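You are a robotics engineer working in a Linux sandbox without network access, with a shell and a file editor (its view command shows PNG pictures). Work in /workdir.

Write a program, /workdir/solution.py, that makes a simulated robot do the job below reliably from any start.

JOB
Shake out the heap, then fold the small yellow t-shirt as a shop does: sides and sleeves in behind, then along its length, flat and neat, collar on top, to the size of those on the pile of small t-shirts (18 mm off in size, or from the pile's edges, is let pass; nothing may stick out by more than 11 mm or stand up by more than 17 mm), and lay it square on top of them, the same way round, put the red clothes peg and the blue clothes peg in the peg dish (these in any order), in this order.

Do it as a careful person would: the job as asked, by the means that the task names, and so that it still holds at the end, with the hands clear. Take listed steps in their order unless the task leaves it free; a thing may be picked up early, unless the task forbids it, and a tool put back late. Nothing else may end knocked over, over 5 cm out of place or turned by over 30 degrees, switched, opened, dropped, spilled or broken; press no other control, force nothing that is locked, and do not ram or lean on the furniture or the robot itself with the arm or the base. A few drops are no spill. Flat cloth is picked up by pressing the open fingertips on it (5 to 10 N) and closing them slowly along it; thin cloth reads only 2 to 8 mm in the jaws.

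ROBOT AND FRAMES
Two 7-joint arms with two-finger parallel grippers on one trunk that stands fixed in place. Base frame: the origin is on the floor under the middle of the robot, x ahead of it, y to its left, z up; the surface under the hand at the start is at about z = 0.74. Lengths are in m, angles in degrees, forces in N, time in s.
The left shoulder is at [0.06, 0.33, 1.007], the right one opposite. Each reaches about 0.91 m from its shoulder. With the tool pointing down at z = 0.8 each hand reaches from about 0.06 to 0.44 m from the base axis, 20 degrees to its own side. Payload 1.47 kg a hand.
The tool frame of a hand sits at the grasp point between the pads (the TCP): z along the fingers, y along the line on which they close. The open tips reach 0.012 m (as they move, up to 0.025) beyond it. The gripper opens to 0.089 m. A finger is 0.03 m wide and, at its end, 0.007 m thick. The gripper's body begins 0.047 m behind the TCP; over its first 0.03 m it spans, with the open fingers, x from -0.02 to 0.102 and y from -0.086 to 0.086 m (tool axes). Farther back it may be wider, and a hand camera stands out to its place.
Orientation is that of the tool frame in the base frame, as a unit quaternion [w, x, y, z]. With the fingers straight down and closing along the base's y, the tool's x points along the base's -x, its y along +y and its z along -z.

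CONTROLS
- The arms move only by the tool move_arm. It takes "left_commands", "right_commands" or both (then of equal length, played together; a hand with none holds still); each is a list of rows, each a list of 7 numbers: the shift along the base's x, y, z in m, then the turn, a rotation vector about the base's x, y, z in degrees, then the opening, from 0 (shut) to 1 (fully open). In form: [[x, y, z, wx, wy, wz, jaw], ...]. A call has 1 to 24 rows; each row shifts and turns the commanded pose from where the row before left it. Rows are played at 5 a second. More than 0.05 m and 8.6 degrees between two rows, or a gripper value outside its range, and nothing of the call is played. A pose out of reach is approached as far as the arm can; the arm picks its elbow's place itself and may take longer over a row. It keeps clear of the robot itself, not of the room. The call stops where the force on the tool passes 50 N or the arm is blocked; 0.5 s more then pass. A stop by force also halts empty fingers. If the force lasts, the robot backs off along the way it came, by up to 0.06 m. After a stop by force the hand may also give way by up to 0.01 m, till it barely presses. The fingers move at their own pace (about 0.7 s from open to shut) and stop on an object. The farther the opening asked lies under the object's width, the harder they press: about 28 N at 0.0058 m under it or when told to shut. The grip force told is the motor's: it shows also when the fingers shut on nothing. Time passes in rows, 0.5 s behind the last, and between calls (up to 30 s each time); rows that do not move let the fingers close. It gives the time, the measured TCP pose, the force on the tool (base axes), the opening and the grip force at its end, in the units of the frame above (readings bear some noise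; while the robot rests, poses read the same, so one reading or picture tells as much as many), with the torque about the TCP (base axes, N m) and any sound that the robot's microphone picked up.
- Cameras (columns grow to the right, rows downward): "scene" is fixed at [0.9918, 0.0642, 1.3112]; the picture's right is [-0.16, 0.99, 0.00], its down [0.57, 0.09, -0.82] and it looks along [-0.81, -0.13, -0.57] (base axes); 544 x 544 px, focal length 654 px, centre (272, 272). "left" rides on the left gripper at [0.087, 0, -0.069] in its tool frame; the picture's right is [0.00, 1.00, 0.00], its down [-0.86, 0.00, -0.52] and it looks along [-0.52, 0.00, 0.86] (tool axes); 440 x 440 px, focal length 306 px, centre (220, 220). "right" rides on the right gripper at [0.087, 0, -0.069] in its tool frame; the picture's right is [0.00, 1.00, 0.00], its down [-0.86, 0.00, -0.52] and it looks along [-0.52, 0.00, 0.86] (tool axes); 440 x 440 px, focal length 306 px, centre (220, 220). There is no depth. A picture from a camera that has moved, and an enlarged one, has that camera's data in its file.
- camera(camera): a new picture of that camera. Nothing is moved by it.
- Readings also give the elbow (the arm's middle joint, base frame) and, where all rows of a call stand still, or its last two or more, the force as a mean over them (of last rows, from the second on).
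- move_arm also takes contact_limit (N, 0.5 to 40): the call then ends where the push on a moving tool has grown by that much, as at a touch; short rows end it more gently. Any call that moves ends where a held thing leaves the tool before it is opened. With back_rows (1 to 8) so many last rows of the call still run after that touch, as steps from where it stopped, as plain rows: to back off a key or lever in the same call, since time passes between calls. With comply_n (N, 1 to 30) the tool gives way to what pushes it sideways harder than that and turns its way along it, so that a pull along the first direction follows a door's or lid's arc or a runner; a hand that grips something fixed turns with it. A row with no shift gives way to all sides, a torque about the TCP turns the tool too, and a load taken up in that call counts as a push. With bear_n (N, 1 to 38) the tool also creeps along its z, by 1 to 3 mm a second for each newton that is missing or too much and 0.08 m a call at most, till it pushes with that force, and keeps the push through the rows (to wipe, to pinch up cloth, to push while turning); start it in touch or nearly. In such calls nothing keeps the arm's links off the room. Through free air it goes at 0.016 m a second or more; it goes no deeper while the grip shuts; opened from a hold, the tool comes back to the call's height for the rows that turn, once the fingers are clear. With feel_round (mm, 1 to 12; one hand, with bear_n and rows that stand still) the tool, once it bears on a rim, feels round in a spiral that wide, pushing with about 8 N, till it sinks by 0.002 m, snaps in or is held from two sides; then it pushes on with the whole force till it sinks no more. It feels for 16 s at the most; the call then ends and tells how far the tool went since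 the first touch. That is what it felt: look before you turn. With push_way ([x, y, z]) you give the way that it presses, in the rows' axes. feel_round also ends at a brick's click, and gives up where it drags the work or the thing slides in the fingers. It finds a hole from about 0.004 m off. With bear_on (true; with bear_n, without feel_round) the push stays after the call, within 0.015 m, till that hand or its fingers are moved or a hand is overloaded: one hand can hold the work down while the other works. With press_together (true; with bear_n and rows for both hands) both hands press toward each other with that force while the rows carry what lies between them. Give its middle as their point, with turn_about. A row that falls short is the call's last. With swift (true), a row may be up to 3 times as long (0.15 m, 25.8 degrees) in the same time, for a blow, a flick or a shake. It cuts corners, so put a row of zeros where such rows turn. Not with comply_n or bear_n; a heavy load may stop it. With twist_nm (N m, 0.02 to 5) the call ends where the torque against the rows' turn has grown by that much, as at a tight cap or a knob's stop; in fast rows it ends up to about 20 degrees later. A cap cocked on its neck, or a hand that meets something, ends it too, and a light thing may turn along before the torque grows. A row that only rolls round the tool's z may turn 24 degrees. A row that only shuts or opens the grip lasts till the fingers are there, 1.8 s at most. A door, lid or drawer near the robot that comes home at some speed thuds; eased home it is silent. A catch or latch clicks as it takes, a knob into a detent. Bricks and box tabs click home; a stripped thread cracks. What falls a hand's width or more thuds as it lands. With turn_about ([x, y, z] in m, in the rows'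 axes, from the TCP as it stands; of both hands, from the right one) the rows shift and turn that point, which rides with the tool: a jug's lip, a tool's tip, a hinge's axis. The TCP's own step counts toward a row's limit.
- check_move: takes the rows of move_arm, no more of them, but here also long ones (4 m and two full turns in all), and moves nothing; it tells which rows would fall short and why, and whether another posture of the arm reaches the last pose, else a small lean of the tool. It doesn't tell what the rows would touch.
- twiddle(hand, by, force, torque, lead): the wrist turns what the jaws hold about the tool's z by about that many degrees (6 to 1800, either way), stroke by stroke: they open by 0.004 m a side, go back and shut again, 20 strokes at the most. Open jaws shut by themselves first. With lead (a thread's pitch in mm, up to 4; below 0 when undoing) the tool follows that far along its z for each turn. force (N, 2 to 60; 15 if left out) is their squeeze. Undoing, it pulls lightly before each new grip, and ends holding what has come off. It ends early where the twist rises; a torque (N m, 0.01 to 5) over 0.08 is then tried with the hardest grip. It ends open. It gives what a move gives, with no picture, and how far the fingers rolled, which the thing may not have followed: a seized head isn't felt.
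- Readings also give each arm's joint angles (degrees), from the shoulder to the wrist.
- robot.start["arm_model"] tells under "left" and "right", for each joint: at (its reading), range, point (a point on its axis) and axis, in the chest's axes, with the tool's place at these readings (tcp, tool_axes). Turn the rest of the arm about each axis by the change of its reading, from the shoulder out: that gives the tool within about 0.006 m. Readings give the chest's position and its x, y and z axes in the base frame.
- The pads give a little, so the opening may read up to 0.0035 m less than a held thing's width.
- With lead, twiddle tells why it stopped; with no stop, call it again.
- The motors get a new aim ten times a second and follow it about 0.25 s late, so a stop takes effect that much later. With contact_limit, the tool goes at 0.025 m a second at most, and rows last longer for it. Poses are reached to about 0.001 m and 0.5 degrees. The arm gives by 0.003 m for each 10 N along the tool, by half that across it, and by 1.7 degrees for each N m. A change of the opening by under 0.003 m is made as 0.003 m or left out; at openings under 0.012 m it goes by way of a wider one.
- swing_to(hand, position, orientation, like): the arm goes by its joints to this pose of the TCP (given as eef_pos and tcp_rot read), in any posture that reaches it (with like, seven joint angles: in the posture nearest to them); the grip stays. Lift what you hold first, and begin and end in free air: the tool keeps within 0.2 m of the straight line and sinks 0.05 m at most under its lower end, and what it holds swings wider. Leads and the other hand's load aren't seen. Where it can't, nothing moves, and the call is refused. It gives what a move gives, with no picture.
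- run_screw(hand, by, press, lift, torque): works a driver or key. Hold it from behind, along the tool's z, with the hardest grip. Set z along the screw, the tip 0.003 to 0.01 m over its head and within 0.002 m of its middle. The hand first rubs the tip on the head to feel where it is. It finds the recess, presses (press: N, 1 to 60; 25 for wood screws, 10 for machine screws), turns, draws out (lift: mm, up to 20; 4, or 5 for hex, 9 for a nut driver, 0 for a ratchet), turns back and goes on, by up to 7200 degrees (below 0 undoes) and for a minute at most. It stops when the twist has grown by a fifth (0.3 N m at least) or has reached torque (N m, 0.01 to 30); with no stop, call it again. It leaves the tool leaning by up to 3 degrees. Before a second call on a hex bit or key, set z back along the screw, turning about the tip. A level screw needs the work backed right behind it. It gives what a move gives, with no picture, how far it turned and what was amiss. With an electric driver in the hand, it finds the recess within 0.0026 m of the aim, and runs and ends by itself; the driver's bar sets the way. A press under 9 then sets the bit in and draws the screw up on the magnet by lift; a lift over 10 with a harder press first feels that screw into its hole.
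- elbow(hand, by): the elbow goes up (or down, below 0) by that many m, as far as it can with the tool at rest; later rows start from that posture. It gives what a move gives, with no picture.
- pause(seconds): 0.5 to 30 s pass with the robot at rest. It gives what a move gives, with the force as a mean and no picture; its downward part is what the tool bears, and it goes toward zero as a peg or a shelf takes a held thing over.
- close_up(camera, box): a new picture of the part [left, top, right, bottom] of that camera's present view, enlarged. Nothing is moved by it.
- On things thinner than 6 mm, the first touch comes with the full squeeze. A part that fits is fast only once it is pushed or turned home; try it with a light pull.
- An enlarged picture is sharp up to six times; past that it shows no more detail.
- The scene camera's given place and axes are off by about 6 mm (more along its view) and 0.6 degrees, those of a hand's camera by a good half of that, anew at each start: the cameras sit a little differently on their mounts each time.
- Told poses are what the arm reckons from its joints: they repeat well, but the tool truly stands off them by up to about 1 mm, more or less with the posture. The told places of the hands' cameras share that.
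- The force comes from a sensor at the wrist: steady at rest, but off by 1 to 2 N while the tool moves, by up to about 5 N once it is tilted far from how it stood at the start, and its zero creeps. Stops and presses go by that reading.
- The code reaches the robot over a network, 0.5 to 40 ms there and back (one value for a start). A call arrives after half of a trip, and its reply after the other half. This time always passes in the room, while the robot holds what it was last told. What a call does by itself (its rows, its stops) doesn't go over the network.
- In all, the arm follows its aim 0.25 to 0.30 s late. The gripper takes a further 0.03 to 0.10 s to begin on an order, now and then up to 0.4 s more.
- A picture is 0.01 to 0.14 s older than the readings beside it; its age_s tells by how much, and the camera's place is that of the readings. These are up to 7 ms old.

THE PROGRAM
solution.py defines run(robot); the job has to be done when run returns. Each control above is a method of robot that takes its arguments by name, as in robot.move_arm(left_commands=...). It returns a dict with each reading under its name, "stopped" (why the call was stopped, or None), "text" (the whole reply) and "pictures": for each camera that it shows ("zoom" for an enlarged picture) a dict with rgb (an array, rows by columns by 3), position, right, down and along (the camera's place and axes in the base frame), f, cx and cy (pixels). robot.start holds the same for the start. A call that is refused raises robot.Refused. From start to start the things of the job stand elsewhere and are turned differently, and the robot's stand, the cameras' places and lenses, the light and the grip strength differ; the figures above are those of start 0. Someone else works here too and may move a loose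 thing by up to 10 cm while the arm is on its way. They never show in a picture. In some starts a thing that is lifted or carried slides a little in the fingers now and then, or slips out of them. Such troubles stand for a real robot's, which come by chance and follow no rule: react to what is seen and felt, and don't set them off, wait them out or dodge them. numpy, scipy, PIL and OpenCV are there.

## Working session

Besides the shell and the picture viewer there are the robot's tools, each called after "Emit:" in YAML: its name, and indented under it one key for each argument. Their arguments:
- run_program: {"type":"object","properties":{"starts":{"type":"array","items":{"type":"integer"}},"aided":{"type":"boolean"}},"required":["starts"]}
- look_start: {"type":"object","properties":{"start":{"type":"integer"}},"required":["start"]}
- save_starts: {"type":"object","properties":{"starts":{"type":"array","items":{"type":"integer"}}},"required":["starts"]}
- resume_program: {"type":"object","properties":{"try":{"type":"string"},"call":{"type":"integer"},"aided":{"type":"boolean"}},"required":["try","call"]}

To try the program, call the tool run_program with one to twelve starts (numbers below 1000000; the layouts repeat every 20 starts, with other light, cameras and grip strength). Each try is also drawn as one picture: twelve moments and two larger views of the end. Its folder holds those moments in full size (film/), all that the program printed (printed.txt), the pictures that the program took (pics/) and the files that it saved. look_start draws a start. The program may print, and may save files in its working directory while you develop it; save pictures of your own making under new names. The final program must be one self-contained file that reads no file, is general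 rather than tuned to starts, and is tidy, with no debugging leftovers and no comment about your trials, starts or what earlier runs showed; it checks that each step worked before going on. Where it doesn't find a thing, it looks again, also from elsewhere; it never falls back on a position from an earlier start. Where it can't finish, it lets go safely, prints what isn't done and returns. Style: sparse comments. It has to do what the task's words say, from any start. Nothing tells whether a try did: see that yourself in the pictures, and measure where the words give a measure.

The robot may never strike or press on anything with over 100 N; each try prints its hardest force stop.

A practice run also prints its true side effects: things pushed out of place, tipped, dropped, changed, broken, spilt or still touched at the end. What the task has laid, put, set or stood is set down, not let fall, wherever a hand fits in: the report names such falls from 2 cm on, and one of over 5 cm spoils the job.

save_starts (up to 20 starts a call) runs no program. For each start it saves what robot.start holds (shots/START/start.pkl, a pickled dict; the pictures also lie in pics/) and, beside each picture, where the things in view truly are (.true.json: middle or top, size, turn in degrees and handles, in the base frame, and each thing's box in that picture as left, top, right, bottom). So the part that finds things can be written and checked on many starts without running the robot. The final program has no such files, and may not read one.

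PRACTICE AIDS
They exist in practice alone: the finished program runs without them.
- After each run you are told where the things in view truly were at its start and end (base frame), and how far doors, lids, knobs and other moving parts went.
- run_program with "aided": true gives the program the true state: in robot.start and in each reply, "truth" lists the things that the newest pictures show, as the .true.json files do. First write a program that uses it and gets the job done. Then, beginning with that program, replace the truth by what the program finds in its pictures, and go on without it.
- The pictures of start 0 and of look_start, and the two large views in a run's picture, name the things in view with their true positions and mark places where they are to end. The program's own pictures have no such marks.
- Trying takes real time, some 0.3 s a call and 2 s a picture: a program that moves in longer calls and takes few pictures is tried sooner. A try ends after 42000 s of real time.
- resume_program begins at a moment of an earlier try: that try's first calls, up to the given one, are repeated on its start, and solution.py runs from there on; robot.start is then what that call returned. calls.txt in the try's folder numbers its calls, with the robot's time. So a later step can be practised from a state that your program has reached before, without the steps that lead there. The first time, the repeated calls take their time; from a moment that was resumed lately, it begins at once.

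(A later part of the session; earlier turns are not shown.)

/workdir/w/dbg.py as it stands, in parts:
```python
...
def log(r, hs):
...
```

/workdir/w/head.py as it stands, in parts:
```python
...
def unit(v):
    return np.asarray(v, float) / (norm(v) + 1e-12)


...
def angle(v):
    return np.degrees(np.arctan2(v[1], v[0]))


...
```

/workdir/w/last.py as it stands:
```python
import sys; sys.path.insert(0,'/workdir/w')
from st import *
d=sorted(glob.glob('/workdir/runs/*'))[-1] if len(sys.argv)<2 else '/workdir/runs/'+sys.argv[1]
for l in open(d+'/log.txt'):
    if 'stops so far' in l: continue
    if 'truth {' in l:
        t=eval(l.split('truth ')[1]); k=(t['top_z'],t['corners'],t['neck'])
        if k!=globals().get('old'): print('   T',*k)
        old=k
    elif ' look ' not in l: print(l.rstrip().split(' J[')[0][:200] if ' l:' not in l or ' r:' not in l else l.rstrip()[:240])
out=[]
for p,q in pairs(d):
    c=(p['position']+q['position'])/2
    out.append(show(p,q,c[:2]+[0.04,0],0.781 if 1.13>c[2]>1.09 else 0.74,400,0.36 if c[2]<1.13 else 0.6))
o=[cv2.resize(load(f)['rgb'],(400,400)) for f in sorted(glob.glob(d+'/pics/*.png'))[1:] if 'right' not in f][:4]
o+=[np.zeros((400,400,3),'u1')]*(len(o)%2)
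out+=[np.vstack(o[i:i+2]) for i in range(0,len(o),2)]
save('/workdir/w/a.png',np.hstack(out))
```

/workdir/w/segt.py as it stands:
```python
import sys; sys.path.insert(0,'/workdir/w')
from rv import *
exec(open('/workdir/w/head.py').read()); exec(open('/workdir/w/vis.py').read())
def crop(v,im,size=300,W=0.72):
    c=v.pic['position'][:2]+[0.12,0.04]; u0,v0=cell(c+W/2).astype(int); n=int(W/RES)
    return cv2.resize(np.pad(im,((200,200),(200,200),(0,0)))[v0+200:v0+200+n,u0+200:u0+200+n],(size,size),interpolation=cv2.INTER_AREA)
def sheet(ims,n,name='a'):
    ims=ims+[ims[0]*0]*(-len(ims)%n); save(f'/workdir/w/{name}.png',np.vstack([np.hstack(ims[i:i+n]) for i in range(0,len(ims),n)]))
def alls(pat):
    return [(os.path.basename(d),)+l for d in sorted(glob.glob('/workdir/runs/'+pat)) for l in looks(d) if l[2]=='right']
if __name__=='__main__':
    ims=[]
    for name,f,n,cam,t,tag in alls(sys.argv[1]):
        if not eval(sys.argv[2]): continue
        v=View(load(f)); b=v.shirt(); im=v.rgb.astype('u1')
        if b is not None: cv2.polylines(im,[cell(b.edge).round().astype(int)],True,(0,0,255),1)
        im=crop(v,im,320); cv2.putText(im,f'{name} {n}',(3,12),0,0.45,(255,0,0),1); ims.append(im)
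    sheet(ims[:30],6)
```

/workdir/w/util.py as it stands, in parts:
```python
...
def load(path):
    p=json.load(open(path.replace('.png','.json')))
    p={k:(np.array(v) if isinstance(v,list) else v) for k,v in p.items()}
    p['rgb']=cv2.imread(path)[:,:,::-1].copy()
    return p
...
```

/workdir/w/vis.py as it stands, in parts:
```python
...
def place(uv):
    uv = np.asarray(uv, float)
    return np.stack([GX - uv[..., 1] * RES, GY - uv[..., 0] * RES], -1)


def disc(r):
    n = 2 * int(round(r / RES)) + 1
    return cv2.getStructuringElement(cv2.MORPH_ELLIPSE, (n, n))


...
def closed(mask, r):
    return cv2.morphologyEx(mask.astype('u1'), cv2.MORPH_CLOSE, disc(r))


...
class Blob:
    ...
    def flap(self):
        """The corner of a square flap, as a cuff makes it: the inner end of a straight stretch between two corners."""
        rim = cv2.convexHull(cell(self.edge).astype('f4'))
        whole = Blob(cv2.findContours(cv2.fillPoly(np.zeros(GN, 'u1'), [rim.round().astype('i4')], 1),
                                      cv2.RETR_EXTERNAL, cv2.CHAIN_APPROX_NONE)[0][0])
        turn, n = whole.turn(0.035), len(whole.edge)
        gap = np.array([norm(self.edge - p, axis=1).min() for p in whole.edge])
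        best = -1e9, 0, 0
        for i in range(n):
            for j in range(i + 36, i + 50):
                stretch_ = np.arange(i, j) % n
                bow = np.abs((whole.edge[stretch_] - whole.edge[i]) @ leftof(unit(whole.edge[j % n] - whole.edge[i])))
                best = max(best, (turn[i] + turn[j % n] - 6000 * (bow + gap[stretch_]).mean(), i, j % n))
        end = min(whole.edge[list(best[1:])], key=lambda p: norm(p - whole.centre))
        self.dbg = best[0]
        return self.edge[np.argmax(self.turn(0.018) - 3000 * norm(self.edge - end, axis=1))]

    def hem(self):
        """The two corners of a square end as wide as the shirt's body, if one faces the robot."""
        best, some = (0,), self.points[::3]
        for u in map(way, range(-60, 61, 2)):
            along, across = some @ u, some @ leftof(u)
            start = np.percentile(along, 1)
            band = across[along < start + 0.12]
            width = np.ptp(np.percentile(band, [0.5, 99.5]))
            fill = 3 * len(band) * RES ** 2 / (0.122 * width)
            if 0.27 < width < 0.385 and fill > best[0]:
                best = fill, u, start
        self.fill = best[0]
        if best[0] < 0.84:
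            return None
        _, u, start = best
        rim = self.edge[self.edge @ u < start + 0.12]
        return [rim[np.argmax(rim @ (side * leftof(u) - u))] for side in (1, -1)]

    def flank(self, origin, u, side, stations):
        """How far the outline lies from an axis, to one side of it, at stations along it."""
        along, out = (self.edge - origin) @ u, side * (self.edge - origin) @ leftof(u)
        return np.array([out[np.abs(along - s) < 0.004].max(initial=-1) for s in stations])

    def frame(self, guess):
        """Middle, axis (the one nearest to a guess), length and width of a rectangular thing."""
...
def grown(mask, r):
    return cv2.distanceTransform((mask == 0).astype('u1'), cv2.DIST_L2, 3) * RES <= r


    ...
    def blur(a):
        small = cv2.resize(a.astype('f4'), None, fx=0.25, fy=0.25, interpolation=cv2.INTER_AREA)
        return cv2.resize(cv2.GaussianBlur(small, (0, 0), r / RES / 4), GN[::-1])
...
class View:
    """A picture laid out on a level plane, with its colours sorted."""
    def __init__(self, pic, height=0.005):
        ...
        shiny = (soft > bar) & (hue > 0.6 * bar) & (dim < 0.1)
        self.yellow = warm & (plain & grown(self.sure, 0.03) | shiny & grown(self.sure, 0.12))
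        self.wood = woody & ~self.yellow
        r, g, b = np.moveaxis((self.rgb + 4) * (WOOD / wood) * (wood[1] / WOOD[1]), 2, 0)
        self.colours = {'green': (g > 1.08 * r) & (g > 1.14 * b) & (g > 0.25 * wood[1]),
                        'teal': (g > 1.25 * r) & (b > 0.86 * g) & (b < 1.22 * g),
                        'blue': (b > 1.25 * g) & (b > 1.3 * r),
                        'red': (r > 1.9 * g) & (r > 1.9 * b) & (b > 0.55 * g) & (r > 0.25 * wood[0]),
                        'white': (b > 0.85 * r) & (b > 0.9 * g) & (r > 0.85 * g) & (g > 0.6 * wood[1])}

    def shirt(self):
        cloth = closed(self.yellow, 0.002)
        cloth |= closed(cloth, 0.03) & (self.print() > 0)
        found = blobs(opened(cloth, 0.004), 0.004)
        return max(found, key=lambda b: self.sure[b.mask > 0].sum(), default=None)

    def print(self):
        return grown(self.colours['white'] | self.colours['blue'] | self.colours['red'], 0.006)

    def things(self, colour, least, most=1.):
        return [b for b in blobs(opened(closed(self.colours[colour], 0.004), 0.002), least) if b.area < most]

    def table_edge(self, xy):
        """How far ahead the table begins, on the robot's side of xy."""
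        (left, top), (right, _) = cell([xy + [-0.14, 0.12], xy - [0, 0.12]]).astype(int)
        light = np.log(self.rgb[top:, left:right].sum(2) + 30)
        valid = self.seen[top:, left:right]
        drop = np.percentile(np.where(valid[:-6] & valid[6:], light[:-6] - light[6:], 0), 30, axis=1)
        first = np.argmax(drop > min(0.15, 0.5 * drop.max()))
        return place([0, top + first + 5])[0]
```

```bash
cd /workdir; for f in runs/008_*/log.txt; do awk -v f=$f '/^#/{l=$0} /     > (left hand out|right hand out|the left fore|stopped)/{ split(f,a,"/"); print substr(a[2],10), substr(l,1,235), "|", substr($0,8,30), substr($0,70,60)}' $f | head -3; done | sed 's/F\[[^]]*\]//g; s/  */ /g' | cut -c1-300
```

```text
1 #30 [56.0s/1680] hemlay.spread.pinch l:[ 0.676 -0.3 0.888] w0.0473 J[-127 -84 137 20 51 34 -11] r:[ 0.693 -0.529 0.898] w0.0464 J[ -8 35 -14 83 14 54 -28] | left hand out of reach, approa 6 (row 6: the arm is stretched; short by 0.013 m and 0.0 deg
1 #31 [58.0s/1686] hemlay.spread.pinch l:[ 0.676 -0.299 0.884] w0.0403 J[-128 -85 138 19 50 34 -10] r:[ 0.708 -0.541 0.863] w0.0397 J[-10 42 -13 77 14 54 -28] | left hand out of reach, approa 1 (row 1: the arm is stretched; short by 0.044 m and 1.0 deg
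1 #46 [85.4s/1791] side.pinch l:[ 0.633 -0.337 0.933] w0.0505 J[ 43 80 40 21 -49 38 14] r:[ 0.645 -0.476 0.931] w0.0508 J[ 10 29 -34 89 27 66 -144] | left hand out of reach, approa 7 (row 7: the arm is stretched; short by 0.071 m and 2.0 deg
10 #18 [35.2s/1219] spread.both.carry l:[ 0.326 -0.103 1.145] w0.0059 J[-64 -23 103 76 22 98 -28] r:[ 0.454 -0.493 1.144] w0.0 J[ 25 -12 -41 97 -8 92 56] stopped in row 7 (right hand): the held th | stopped in row 7 (right hand): he commanded pose is now the measured one
10 #31 [54.0s/1739] spread.pinch l:[0.522 0.078 0.836] w0.0398 J[-96 -39 116 111 42 58 17] r:[0.321 0.014 0.859] w0.0406 J[ 66 1 -13 135 -1 42 38] | right hand out of reach, appro 6 (row 6: the arm would meet the other arm; short by 0.026 
12 #40 [77.4s/2422] hemlay.spread.pinch l:[ 0.783 -0.171 0.871] w0.0395 J[-136 -88 120 20 72 36 -15] r:[ 0.816 -0.356 0.84 ] w0.0395 J[ 7 56 -15 59 13 49 0] | left hand out of reach, approa 7 (row 7: the arm is stretched; short by 0.067 m and 0.0 deg
12 #41 [78.3s/2425] hemlay.spread.pinch l:[ 0.784 -0.171 0.87 ] w0.0395 J[-136 -88 120 20 72 35 -15] r:[ 0.818 -0.356 0.824] w0.0395 J[ 6 58 -14 59 14 48 0] | left hand out of reach, approa 1 (row 1: the arm is stretched; short by 0.032 m and 0.0 deg
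12 #56 [103.3s/2514] side.pinch l:[ 0.727 -0.245 0.903] w0.0468 J[ 35 81 30 22 -36 33 9] r:[ 0.74 -0.393 0.9 ] w0.0463 J[ 2 38 -16 79 30 56 -69] | left hand out of reach, approa 6 (row 6: the arm is stretched; short by 0.049 m and 1.0 deg
14 #66 [115.0s/3156] side.pinch l:[ 0.392 -0.342 0.844] w0.0396 J[-77 -66 128 73 8 37 66] r:[ 0.75 -0.343 0.869] w0.04 J[ 21 49 -36 72 31 61 -18] | left hand out of reach, approa 6 (row 6: the arm would meet the other arm; short by 0.012 m
14 #66 [115.0s/3156] side.pinch l:[ 0.392 -0.342 0.844] w0.0396 J[-77 -66 128 73 8 37 66] r:[ 0.75 -0.343 0.869] w0.04 J[ 21 49 -36 72 31 61 -18] | right hand out of reach, appro 6 (row 6: the arm would meet the other arm; short by 0.041 
14 #67 [117.0s/3163] side.pinch l:[ 0.391 -0.342 0.843] w0.0396 J[-77 -66 128 73 8 37 66] r:[ 0.764 -0.349 0.832] w0.04 J[ 11 52 -22 66 21 58 -13] | left hand out of reach, approa 1 (row 1: the arm would meet the other arm; short by 0.024 m
16 #47 [79.8s/2603] side.pinch l:[ 0.631 -0.34 0.885] w0.0395 J[-132 -95 109 0 72 30 0] r:[ 0.632 -0.434 0.906] w0.0395 J[ 13 28 -32 95 26 63 -102] stopped in row 7 (right hand) | left hand out of reach, approa 7 (row 7: the arm is stretched; short by 0.091 m and 2.0 deg
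16 #47 [79.8s/2603] side.pinch l:[ 0.631 -0.34 0.885] w0.0395 J[-132 -95 109 0 72 30 0] r:[ 0.632 -0.434 0.906] w0.0395 J[ 13 28 -32 95 26 63 -102] stopped in row 7 (right hand) | stopped in row 7 (right hand): s limit at 59 N (the readings are from after the stop) (hand
16 #48 [81.3s/2611] side.pinch l:[ 0.64 -0.339 0.855] w0.0395 J[-124 -93 114 15 77 28 -11] r:[ 0.643 -0.436 0.879] w0.0395 J[-12 28 -1 95 9 57 -97] | left hand out of reach, approa 1 (row 1: the arm is stretched; short by 0.03 m and 2.0 degr
19 #42 [76.1s/2407] side.pinch l:[ 0.648 -0.322 0.85 ] w0.0368 J[-122 -90 116 21 74 34 -13] r:[ 0.572 -0.408 0.837] w0.0416 J[-17 18 8 117 -2 44 168] | left hand out of reach, approa 11 (row 11: the arm is stretched; short by 0.043 m and 1.0 d
19 #43 [77.0s/2411] side.pinch l:[ 0.639 -0.331 0.857] w0.0404 J[-122 -89 118 20 74 34 -14] r:[ 0.581 -0.412 0.813] w0.0396 J[-15 22 7 115 -4 43 172] | left hand out of reach, approa 1 (row 1: the arm is stretched; short by 0.036 m and 2.0 deg
19 #45 [82.0s/2429] side l:[ 0.637 -0.338 0.861] w0.0 J[-123 -87 137 20 53 29 -12] r:[ 0.576 -0.413 0.816] w0.0 J[-15 22 6 115 -4 43 172] | left hand out of reach, approa 1 (row 1: the arm is stretched; short by 0.021 m and 2.0 deg
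2 #62 [109.7s/3050] side.release l:[ 0.362 -0.21 0.809] w0.0269 J[-59 -61 119 101 12 37 58] r:[ 0.759 -0.169 0.849] w0.0269 J[13 50 0 66 1 54 -4] | left hand out of reach, approa 5 (row 5: the arm would meet the other arm; short by 0.035 m
2 #63 [111.8s/3057] side.home l:[0.434 0.113 1.128] w0.0884 J[ 22 -39 6 144 15 31 -15] r:[ 0.435 -0.305 1.247] w0.0888 J[ 9 -39 -2 117 -5 69 7] stopped in row 6 (left hand): the arm was bloc | the left forearm leant on some 
2 #63 [111.8s/3057] side.home l:[0.434 0.113 1.128] w0.0884 J[ 22 -39 6 144 15 31 -15] r:[ 0.435 -0.305 1.247] w0.0888 J[ 9 -39 -2 117 -5 69 7] stopped in row 6 (left hand): the arm was bloc | stopped in row 6 (left hand): something outside); the commanded pose is now the measured o
4 #44 [79.8s/2283] spread.home l:[0.499 0.081 1.079] w0.0889 J[-103 29 135 135 -31 29 6] r:[ 0.497 -0.297 1.179] w0.0889 J[ 34 -32 -22 120 -15 60 -6] stopped in row 6 (left hand): the arm | the left forearm leant on some 
4 #44 [79.8s/2283] spread.home l:[0.499 0.081 1.079] w0.0889 J[-103 29 135 135 -31 29 6] r:[ 0.497 -0.297 1.179] w0.0889 J[ 34 -32 -22 120 -15 60 -6] stopped in row 6 (left hand): the arm | stopped in row 6 (left hand): something outside); the commanded pose is now the measured o
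4 #46 [82.5s/2293] side.pinch l:[ 0.33 -0.15 0.839] w0.04 J[-79 -26 150 118 -51 40 118] r:[ 0.604 -0.001 0.833] w0.0403 J[ 40 41 -12 82 9 59 -2] | the left forearm leant on some 
5 #47 [85.6s/2391] side.pinch l:[ 0.691 -0.279 0.86 ] w0.0384 J[-124 -88 118 24 76 35 -17] r:[ 0.67 -0.347 0.845] w0.0395 J[ 0 34 -3 91 3 55 4] | left hand out of reach, approa 7 (row 7: the arm is stretched; short by 0.08 m and 1.0 degr
5 #48 [87.1s/2398] side.pinch l:[ 0.69 -0.277 0.84 ] w0.0391 J[-125 -90 118 23 75 35 -16] r:[ 0.668 -0.347 0.823] w0.0399 J[ 0 35 -2 92 4 53 4] stopped in row 2 (left hand): the arm was b | left hand out of reach, approa 1 (row 1: the arm is stretched; short by 0.032 m and 1.0 deg
5 #48 [87.1s/2398] side.pinch l:[ 0.69 -0.277 0.84 ] w0.0391 J[-125 -90 118 23 75 35 -16] r:[ 0.668 -0.347 0.823] w0.0399 J[ 0 35 -2 92 4 53 4] stopped in row 2 (left hand): the arm was b | stopped in row 2 (left hand): other arm); the commanded pose is now the measured one
7 #42 [73.7s/2013] side.pinch l:[ 0.589 -0.373 0.867] w0.0403 J[-116 -93 86 20 105 41 -13] r:[ 0.671 -0.448 0.84 ] w0.04 J[-13 37 3 86 -2 57 154] | left hand out of reach, approa 10 (row 10: the arm is stretched; short by 0.068 m and 2.0 d
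7 #43 [74.8s/2018] side.pinch l:[ 0.588 -0.374 0.866] w0.0403 J[-116 -94 85 21 106 41 -14] r:[ 0.667 -0.451 0.82 ] w0.04 J[-13 38 3 88 -2 54 154] | left hand out of reach, approa 1 (row 1: the arm is stretched; short by 0.032 m and 1.0 deg
7 #45 [78.3s/2033] side l:[ 0.588 -0.377 0.875] w0.0 J[-118 -99 49 22 138 48 -10] r:[ 0.667 -0.452 0.824] w0.0 J[-13 38 3 88 -2 54 154] | left hand out of reach, approa 1 (row 1: the arm is stretched; short by 0.023 m and 2.0 deg
9 #48 [89.8s/2489] side.pinch l:[ 0.401 -0.372 0.843] w0.0396 J[-91 -64 147 60 -16 41 76] r:[ 0.758 -0.416 0.864] w0.04 J[ 4 49 -18 66 17 60 -19] | right hand out of reach, appro 6 (row 6: the arm would meet the other arm; short by 0.028 
9 #53 [103.0s/2886] side.home l:[0.432 0.085 1.106] w0.0889 J[ 36 -36 -3 147 -8 24 7] r:[ 0.495 -0.292 1.216] w0.0889 J[ 34 -30 -19 114 -18 64 18] stopped in row 5 (left hand): the arm was bloc | the left forearm leant on some 
9 #53 [103.0s/2886] side.home l:[0.432 0.085 1.106] w0.0889 J[ 36 -36 -3 147 -8 24 7] r:[ 0.495 -0.292 1.216] w0.0889 J[ 34 -30 -19 114 -18 64 18] stopped in row 5 (left hand): the arm was bloc | stopped in row 5 (left hand): something outside); the commanded pose is now the measured o
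```

```bash
cd /workdir; sed -n '/^side -1/,$p' runs/008_start2/log.txt | grep -v "     >" | sed 's/F\[[^]]*\]//g; s/J\[[^]]*\]//g; s/  */ /g' | cut -c1-330 | head -24; tail -5 runs/008_start2/calls.txt | cut -c1-200; grep -h "^length" -A7 runs/008_start{0,9}/log.txt | grep -v "     >" | sed 's/F\[[^]]*\]//g; s/J\[[^]]*\]//g; s/  */ /g' | cut -c1-200
```

```text
side -1 [ 0.376 -0.217] [0.998 0.07 ] [ 0.413 -0.405] [ 0.727 -0.443] 0.0
#68 [122.3s/3299] side l:[ 0.386 -0.219 0.771] w0.0036 r:[ 0.71 -0.184 0.781] w0.004 
#69 [124.7s/3357] side.release l:[ 0.384 -0.188 0.842] w0.0265 r:[ 0.707 -0.153 0.851] w0.0273 
#70 [127.5s/3365] side.home l:[0.438 0.13 1.147] w0.0888 r:[ 0.423 -0.311 1.26 ] w0.0888 
#71 look right
 truth {'centre': [0.612, -0.204, 0.748], 'corners': [[0.819, -0.307, 0.747], [0.807, -0.108, 0.755], [0.359, -0.137, 0.743], [0.361, -0.298, 0.747]], 'top_z': 0.775, 'own_corners': [[0.395, -0.214, 0.758], [0.378, -0.176, 0.754], [0.741, -0.11, 0.754], [0.719, -0.181, 0.751]], 'lies_open': 0.5, 'neck': [0.823, -0.214, 0.743]}
length -0.023860992764169087 0.4400200846105265 -0.006057202807095825
#72 [130.6s/3375] length.pinch l:[ 0.359 -0.156 0.837] w0.0403 r:[ 0.368 -0.291 0.837] w0.0397 
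#73 [131.7s/3397] length.pinch l:[ 0.361 -0.156 0.769] w0.0403 r:[ 0.37 -0.291 0.767] w0.0397 
#74 [134.3s/3484] length.pinch l:[ 0.359 -0.156 0.78 ] w0.0023 r:[ 0.369 -0.291 0.781] w0.0036 
#75 [138.9s/3597] length.carry l:[ 0.671 -0.129 0.787] w0.0023 r:[ 0.686 -0.27 0.788] w0.0036 
#76 [140.6s/3637] length.release l:[ 0.702 -0.127 0.859] w0.0265 r:[ 0.718 -0.267 0.86 ] w0.0265 
#77 [143.6s/3646] length.home l:[0.436 0.13 1.146] w0.0888 r:[ 0.422 -0.31 1.259] w0.0888 
#78 look right
 truth {'centre': [0.629, -0.204, 0.753], 'corners': [[0.765, -0.315, 0.748], [0.757, -0.116, 0.755], [0.508, -0.111, 0.759], [0.532, -0.309, 0.754]], 'top_z': 0.781, 'own_corners': [[0.688, -0.193, 0.754], [0.679, -0.157, 0.759], [0.691, -0.116, 0.757], [0.667, -0.187, 0.751]], 'lies_open': 0.3, 'neck': [0.77, -0.222, 0.742]}
pile {'name': 'small folded green t-shirt', 'centre': [0.421, -0.639, 0.771], 'size': [0.215, 0.244, 0.021], 'yaw': -100.0, 'tilt': 0, 'foot_top_z': [0.761, 0.781]} [ 0.503 -0.214]
#79 [145.6s/3652] transfer.pinch r:[ 0.516 -0.213 0.834] w0.0504 
#80 [146.8s/3670] transfer.pinch r:[ 0.52 -0.213 0.768] w0.0508 
#81 [149.3s/3755] transfer.pinch r:[ 0.517 -0.213 0.795] w0.0063 
#82 [151.6s/3846] transfer.carry r:[ 0.697 -0.201 1.093] w0.0063 
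#83 look scene
 truth {'centre': [0.7, -0.205, 0.947], 'corners': [[0.763, -0.264, 0.934], [0.72, -0.122, 0.899], [0.639, -0.119, 0.968], [0.667, -0.281, 1.033]], 'top_z': 1.093, 'own_corners': [[0.745, -0.201, 0.909], [0.699, -0.114, 0.873], [0.662, -0.173, 0.796], [0.739, -0.186, 0.922]], 'lies_open': 0.1, 'neck': [0.722, -0.217, 0.813]}
#84 look left
 truth {'centre': [0.698, -0.205, 0.947], 'corners': [[0.762, -0.263, 0.934], [0.718, -0.123, 0.898], [0.638, -0.12, 0.969], [0.666, -0.281, 1.022]], 'top_z': 1.093, 'own_corners': [[0.743, -0.2, 0.908], [0.697, -0.115, 0.873], [0.656, -0.174, 0.797], [0.736, -0.186, 0.921]], 'lies_open': 0.1, 'neck': [0.718, -0.216, 0.813]}
89 160.4 s move_arm
90 162.7 s move_arm
91 164.5 s move_arm
92 164.5 s camera
93 164.6 s camera
length -0.03197642515049278 0.4339365550636282 -0.012326578396779891
#61 [109.5s/3065] length.pinch l:[ 0.365 -0.108 0.836] w0.04 r:[ 0.353 -0.243 0.837] w0.0403 
#62 [110.7s/3090] length.pinch l:[ 0.366 -0.107 0.768] w0.04 r:[ 0.357 -0.242 0.769] w0.0409 
#63 [114.5s/3237] length.pinch l:[ 0.366 -0.107 0.78 ] w0.0048 r:[ 0.354 -0.244 0.781] w0.0008 
#64 [119.0s/3407] length.carry l:[ 0.67 -0.129 0.787] w0.0048 r:[ 0.665 -0.269 0.79 ] w0.0008 
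#65 [121.4s/3460] length.release l:[ 0.702 -0.132 0.856] w0.0269 r:[ 0.696 -0.272 0.859] w0.0269 
#66 [124.4s/3469] length.home l:[0.437 0.129 1.15 ] w0.0888 r:[ 0.424 -0.212 1.26 ] w0.0888 
#67 look right
--
length -0.015528494038824397 0.4385114462942652 0.004771796914951755
#55 [105.4s/2895] length.pinch l:[ 0.399 -0.128 0.834] w0.0392 r:[ 0.411 -0.259 0.825] w0.04 
#56 [106.5s/2922] length.pinch l:[ 0.4 -0.129 0.769] w0.04 r:[ 0.409 -0.264 0.768] w0.04 
```

```bash
cd /workdir; cat > /tmp/t.py <<'E'
import sys; sys.path.insert(0,'/workdir/w')
from segt import *
np.set_printoptions(precision=3,suppress=True,linewidth=250)
st=np.arange(0.03,0.43,0.055)
for k in ('0','2','10','14'):
    L=open(f'/workdir/runs/008_start{k}/log.txt').read().split('\n')
    print(k,[l for l in L if l.startswith('side ')])
    for name,f,n,cam,t,tag in alls(f'008_start{k}'):
        if n<44 or not ('side' in tag or 'hemlay' in tag): continue
        b=View(load(f)).shirt(); K=[np.array(p[:2]) for p in t['own_corners']]; N=np.array(t['neck'][:2])
        if 'hemlay' in tag: u=unit(N-(K[0]+K[1])/2)
        o=N-0.45*u
        l,r=b.flank(o,u,1,st),b.flank(o,u,-1,st)
        print('  ',n,tag[:6],N,(l*1000).astype(int),(r*1000).astype(int),((l+r)*1000).astype(int))
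print(((0.09+0.0225*st/0.4)*1000).astype(int))
E
python3 /tmp/t.py
```

```text
0 ['side 1 [ 0.379 -0.195] [ 0.996 -0.084] [ 0.367 -0.039] [ 0.696 -0.022] 0.03', 'side -1 [ 0.381 -0.165] [ 0.996 -0.084] [ 0.413 -0.351] [ 0.702 -0.426] 0.0']
   46 hemlay [ 0.798 -0.23 ] [167 166 164 167 169 204 215 169] [119 185 186 186 185 214 222 183] [287 351 351 353 355 419 437 353]
   53 side.h [ 0.8   -0.213] [ 96 104 109 111 108 111 111 112] [134 194 194 193 192 227 235 214] [230 299 303 305 301 339 347 327]
   60 side.h [ 0.802 -0.227] [100 104 109 109 110 113 111 112] [66 70 77 81 84 83 83 82] [167 174 187 190 195 196 195 195]
2 ['side 1 [ 0.382 -0.296] [0.998 0.07 ] [ 0.373 -0.133] [ 0.757 -0.077] 0.08', 'side -1 [ 0.376 -0.217] [0.998 0.07 ] [ 0.413 -0.405] [ 0.727 -0.443] 0.0']
   57 hemlay [ 0.831 -0.265] [181 178 177 177 179 205 211 176] [174 174 176 177 177 215 207 160] [355 353 353 355 357 421 419 336]
   64 side.h [ 0.829 -0.197] [106 111 115 115 117 117 119 119] [192 190 190 189 189 239 243 184] [298 301 305 305 307 357 362 304]
   71 side.h [ 0.823 -0.214] [121 123 124 126 126 124 128 122] [59 64 70 74 78 80 86 94] [180 188 194 200 204 204 214 217]
10 ['side 1 [ 0.386 -0.213] [ 0.998 -0.064] [ 0.369 -0.059] [ 0.731 -0.004] 0.03', 'side -1 [ 0.388 -0.184] [ 0.998 -0.064] [ 0.431 -0.381] [ 0.681 -0.41 ] 0.0']
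   60 hemlay [ 0.8  -0.24] [175 173 174 176 179 221 251 183] [100 181 180 180 181 193 190 182] [276 354 354 357 361 414 441 366]
   67 side.h [ 0.8  -0.24] [115 129 134 140 141 134 132 140] [100 177 180 180 181 193 190 182] [216 306 314 321 323 328 322 323]
   74 side.h [ 0.797 -0.251] [124 134 137 141 144 138 137 141] [41 48 64 71 72 74 75 75] [166 182 202 212 216 212 212 216]
14 ['side 1 [ 0.384 -0.216] [1.   0.03] [ 0.382 -0.064] [ 0.706 -0.016] 0.03', 'side -1 [ 0.383 -0.187] [1.   0.03] [ 0.408 -0.356] [ 0.779 -0.353] 0.0']
   44 hemlay [ 0.792 -0.218] [172 177 177 178 179 192 224 205] [157 154 162 165 166 191 185 180] [330 332 340 344 346 384 410 386]
   58 hemlay [ 0.828 -0.203] [167 168 172 174 177 201 211 188] [156 160 165 167 170 188 194 159] [324 328 338 342 348 390 406 348]
   65 side.h [ 0.829 -0.199] [117 124 128 130 131 127 129 128] [154 160 165 169 172 192 196 159] [272 284 294 300 304 320 326 288]
   72 side.h [ 0.829 -0.199] [119 126 130 132 131 127 129 128] [146 154 159 165 173 192 196 155] [266 280 290 298 304 320 326 284]
[ 91  94  97 100 104 107 110 113]
```

```bash
cd /workdir; cp w/arms.py w/arms_old.py; cp w/dbg.py w/dbg_old.py
python3 - <<'E'
s=open('w/vis.py').read()
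s=s.replace("        self.dbg = best[0]\n","").replace("        self.fill = best[0]\n        if best[0] < 0.84:","        if best[0] < 0.95 or self.area < 0.1:").replace("stretch_","run")
s=s.replace("""                        'white': (b > 0.85 * r) & (b > 0.9 * g) & (r > 0.85 * g) & (g > 0.6 * wood[1])}
""","""                        'pale': rich < -0.14}
""").replace("""        return grown(self.colours['white'] | self.colours['blue'] | self.colours['red'], 0.006)
""","""        return (self.colours['pale'] | self.colours['red']) & ~self.colours['teal'] & ~self.colours['green']
""").replace("cloth |= closed(cloth, 0.03) & (self.print() > 0)","cloth |= closed(cloth, 0.03) & grown(self.motif(), 0.006)").replace("def print(self)","def motif(self)")
i=s.index("        light = np.log")
s=s[:i]+'''        light = cv2.blur(np.log(self.rgb[top:, left:right] + 10), (5, 3))
        valid = self.seen[top:, left:right]
        change = np.abs(light[:-7] - light[7:]).max(2) * (valid[:-7] & valid[7:])
        change = np.percentile(change, 30, axis=1)
        first = np.argmax(change > min(0.12, 0.5 * change.max()))
        return place([0, top + first + 6])[0]
'''
open('w/vis.py','w').write(s)
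E
cat > /tmp/t.py <<'E'
import sys; sys.path.insert(0,'/workdir/w')
from segt import *
np.set_printoptions(precision=3,suppress=True,linewidth=250)
o=[];m=[]
for name,f,n,cam,t,tag in alls('00[568]_*'):
    if not t: continue
    if n<=3:
        v=View(load(f)); b=v.shirt(); o.append(round(v.table_edge(b.centre)-t['centre'][0],3))
    elif name[:3]=='008' and n<47:
        v=View(load(f)); b=v.shirt(); m.append(f"{name[9:]}#{n}:{(v.motif()&(cv2.erode(b.mask,disc(0.01))>0)).sum()}")
print(np.array(o)); print(*m)
for name,f,n,cam,t,tag in [l for r in ('010_*','016_*','017_*','006_*') for l in alls(r)]:
    p=load(f); v=View(p,0.038); g=v.things('green',0.045)
    if g and not (grown(~v.seen,0.01)&(g[0].mask>0)).any(): c,u,L,W=g[0].frame(0); print(name,n,p['position'],c,round(angle(u),1),round(L,3),round(W,3))
E
python3 /tmp/t.py; tail -3 runs/010_start0/log.txt | cut -c1-300; python3 w/last.py 016_start2 | tail -12 | cut -c1-200
```

```text
[-0.235 -0.241 -0.239 -0.243 -0.241 -0.241 -0.233 -0.241 -0.239 -0.233 -0.241 -0.231 -0.235 -0.237 -0.241 -0.243 -0.233 -0.239 -0.235 -0.241 -0.239 -0.235 -0.241 -0.233 -0.237 -0.239 -0.243 -0.243 -0.233 -0.233]
0#14:294 0#30:0 0#46:0 1#14:0 1#29:99 1#45:100 10#14:8 10#30:366 10#44:0 12#14:301 12#25:0 12#39:198 14#14:279 14#30:0 14#44:0 16#14:285 16#30:121 16#46:167 19#14:159 19#25:155 19#41:126 2#14:37 2#25:47 2#41:0 4#14:0 4#30:287 4#45:0 5#14:0 5#30:0 5#46:0 7#14:206 7#25:3 7#41:0 9#14:207 9#28:1 9#40:0
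   truth {'centre': [0.487, -0.196, 0.776], 'corners': [[0.601, -0.257, 0.742], [0.463, -0.101, 0.747], [0.379, -0.127, 0.75], [0.506, -0.309, 0.749]], 'top_z': 0.872, 'own_corners': [[0.404, -0.187, 0.742], [0.495, -0.17, 0.742], [0.505, -0.297, 0.741], [0.43, -0.122, 0.741]], 'lies_open': 0.17, 'n
{'name': 'small folded green t-shirt', 'centre': [0.538, -0.572, 0.771], 'size': [0.215, 0.244, 0.021], 'yaw': -86.0, 'tilt': 0, 'foot_top_z': [0.761, 0.781]} {'centre': [0.5, -0.55], 'yaw': -90}
clock 1798498791.5325384
box [0.672 0.944] [-0.642 -0.43 ] [0.272] [0.212]
#15 [163.9s/364] over.pinch r:[ 0.581 -0.647  0.836] F[-0.2  0.3 -0.1] w0.0399
#16 [165.1s/381] over.pinch r:[ 0.582 -0.647  0.769] F[-0.3 -0.3  3.7] w0.0403
#17 [168.4s/481] over.pinch r:[ 0.581 -0.646  0.781] F[-0.1  0.   0.2] w0.004
#18 [170.7s/545] over.go r:[ 0.402 -0.635  0.854] F[ 0.5 -0.4  0.3] w0.004
   T 0.853 [[0.623, -0.773, 0.746], [0.62, -0.568, 0.756], [0.406, -0.567, 0.837], [0.4, -0.75, 0.801]] [0.631, -0.681, 0.742]
#20 [171.9s/581] over.go r:[ 0.322 -0.622  0.82 ] F[ 0.7 -0.2  0.4] w0.004
#21 [174.2s/623] over.release r:[ 0.292 -0.616  0.891] F[0.2 0.2 0. ] w0.0269
#22 [176.1s/630] over.stereo r:[ 0.333 -0.696  1.006] F[0.1 0.1 0.1] w0.0888
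   T 0.824 [[0.561, -0.754, 0.761], [0.568, -0.562, 0.783], [0.319, -0.55, 0.798], [0.33, -0.739, 0.791]] [0.561, -0.664, 0.75]
#24 [177.9s/639] over.stereo r:[ 0.333 -0.576  1.007] F[0.2 0.3 0.2] w0.0888
{'name': 'small folded green t-shirt', 'centre': [0.418, -0.642, 0.771], 'size': [0.215, 0.244, 0.021], 'yaw': -102.0, 'tilt': 0, 'foot_top_z': [0.761, 0.781]}
```

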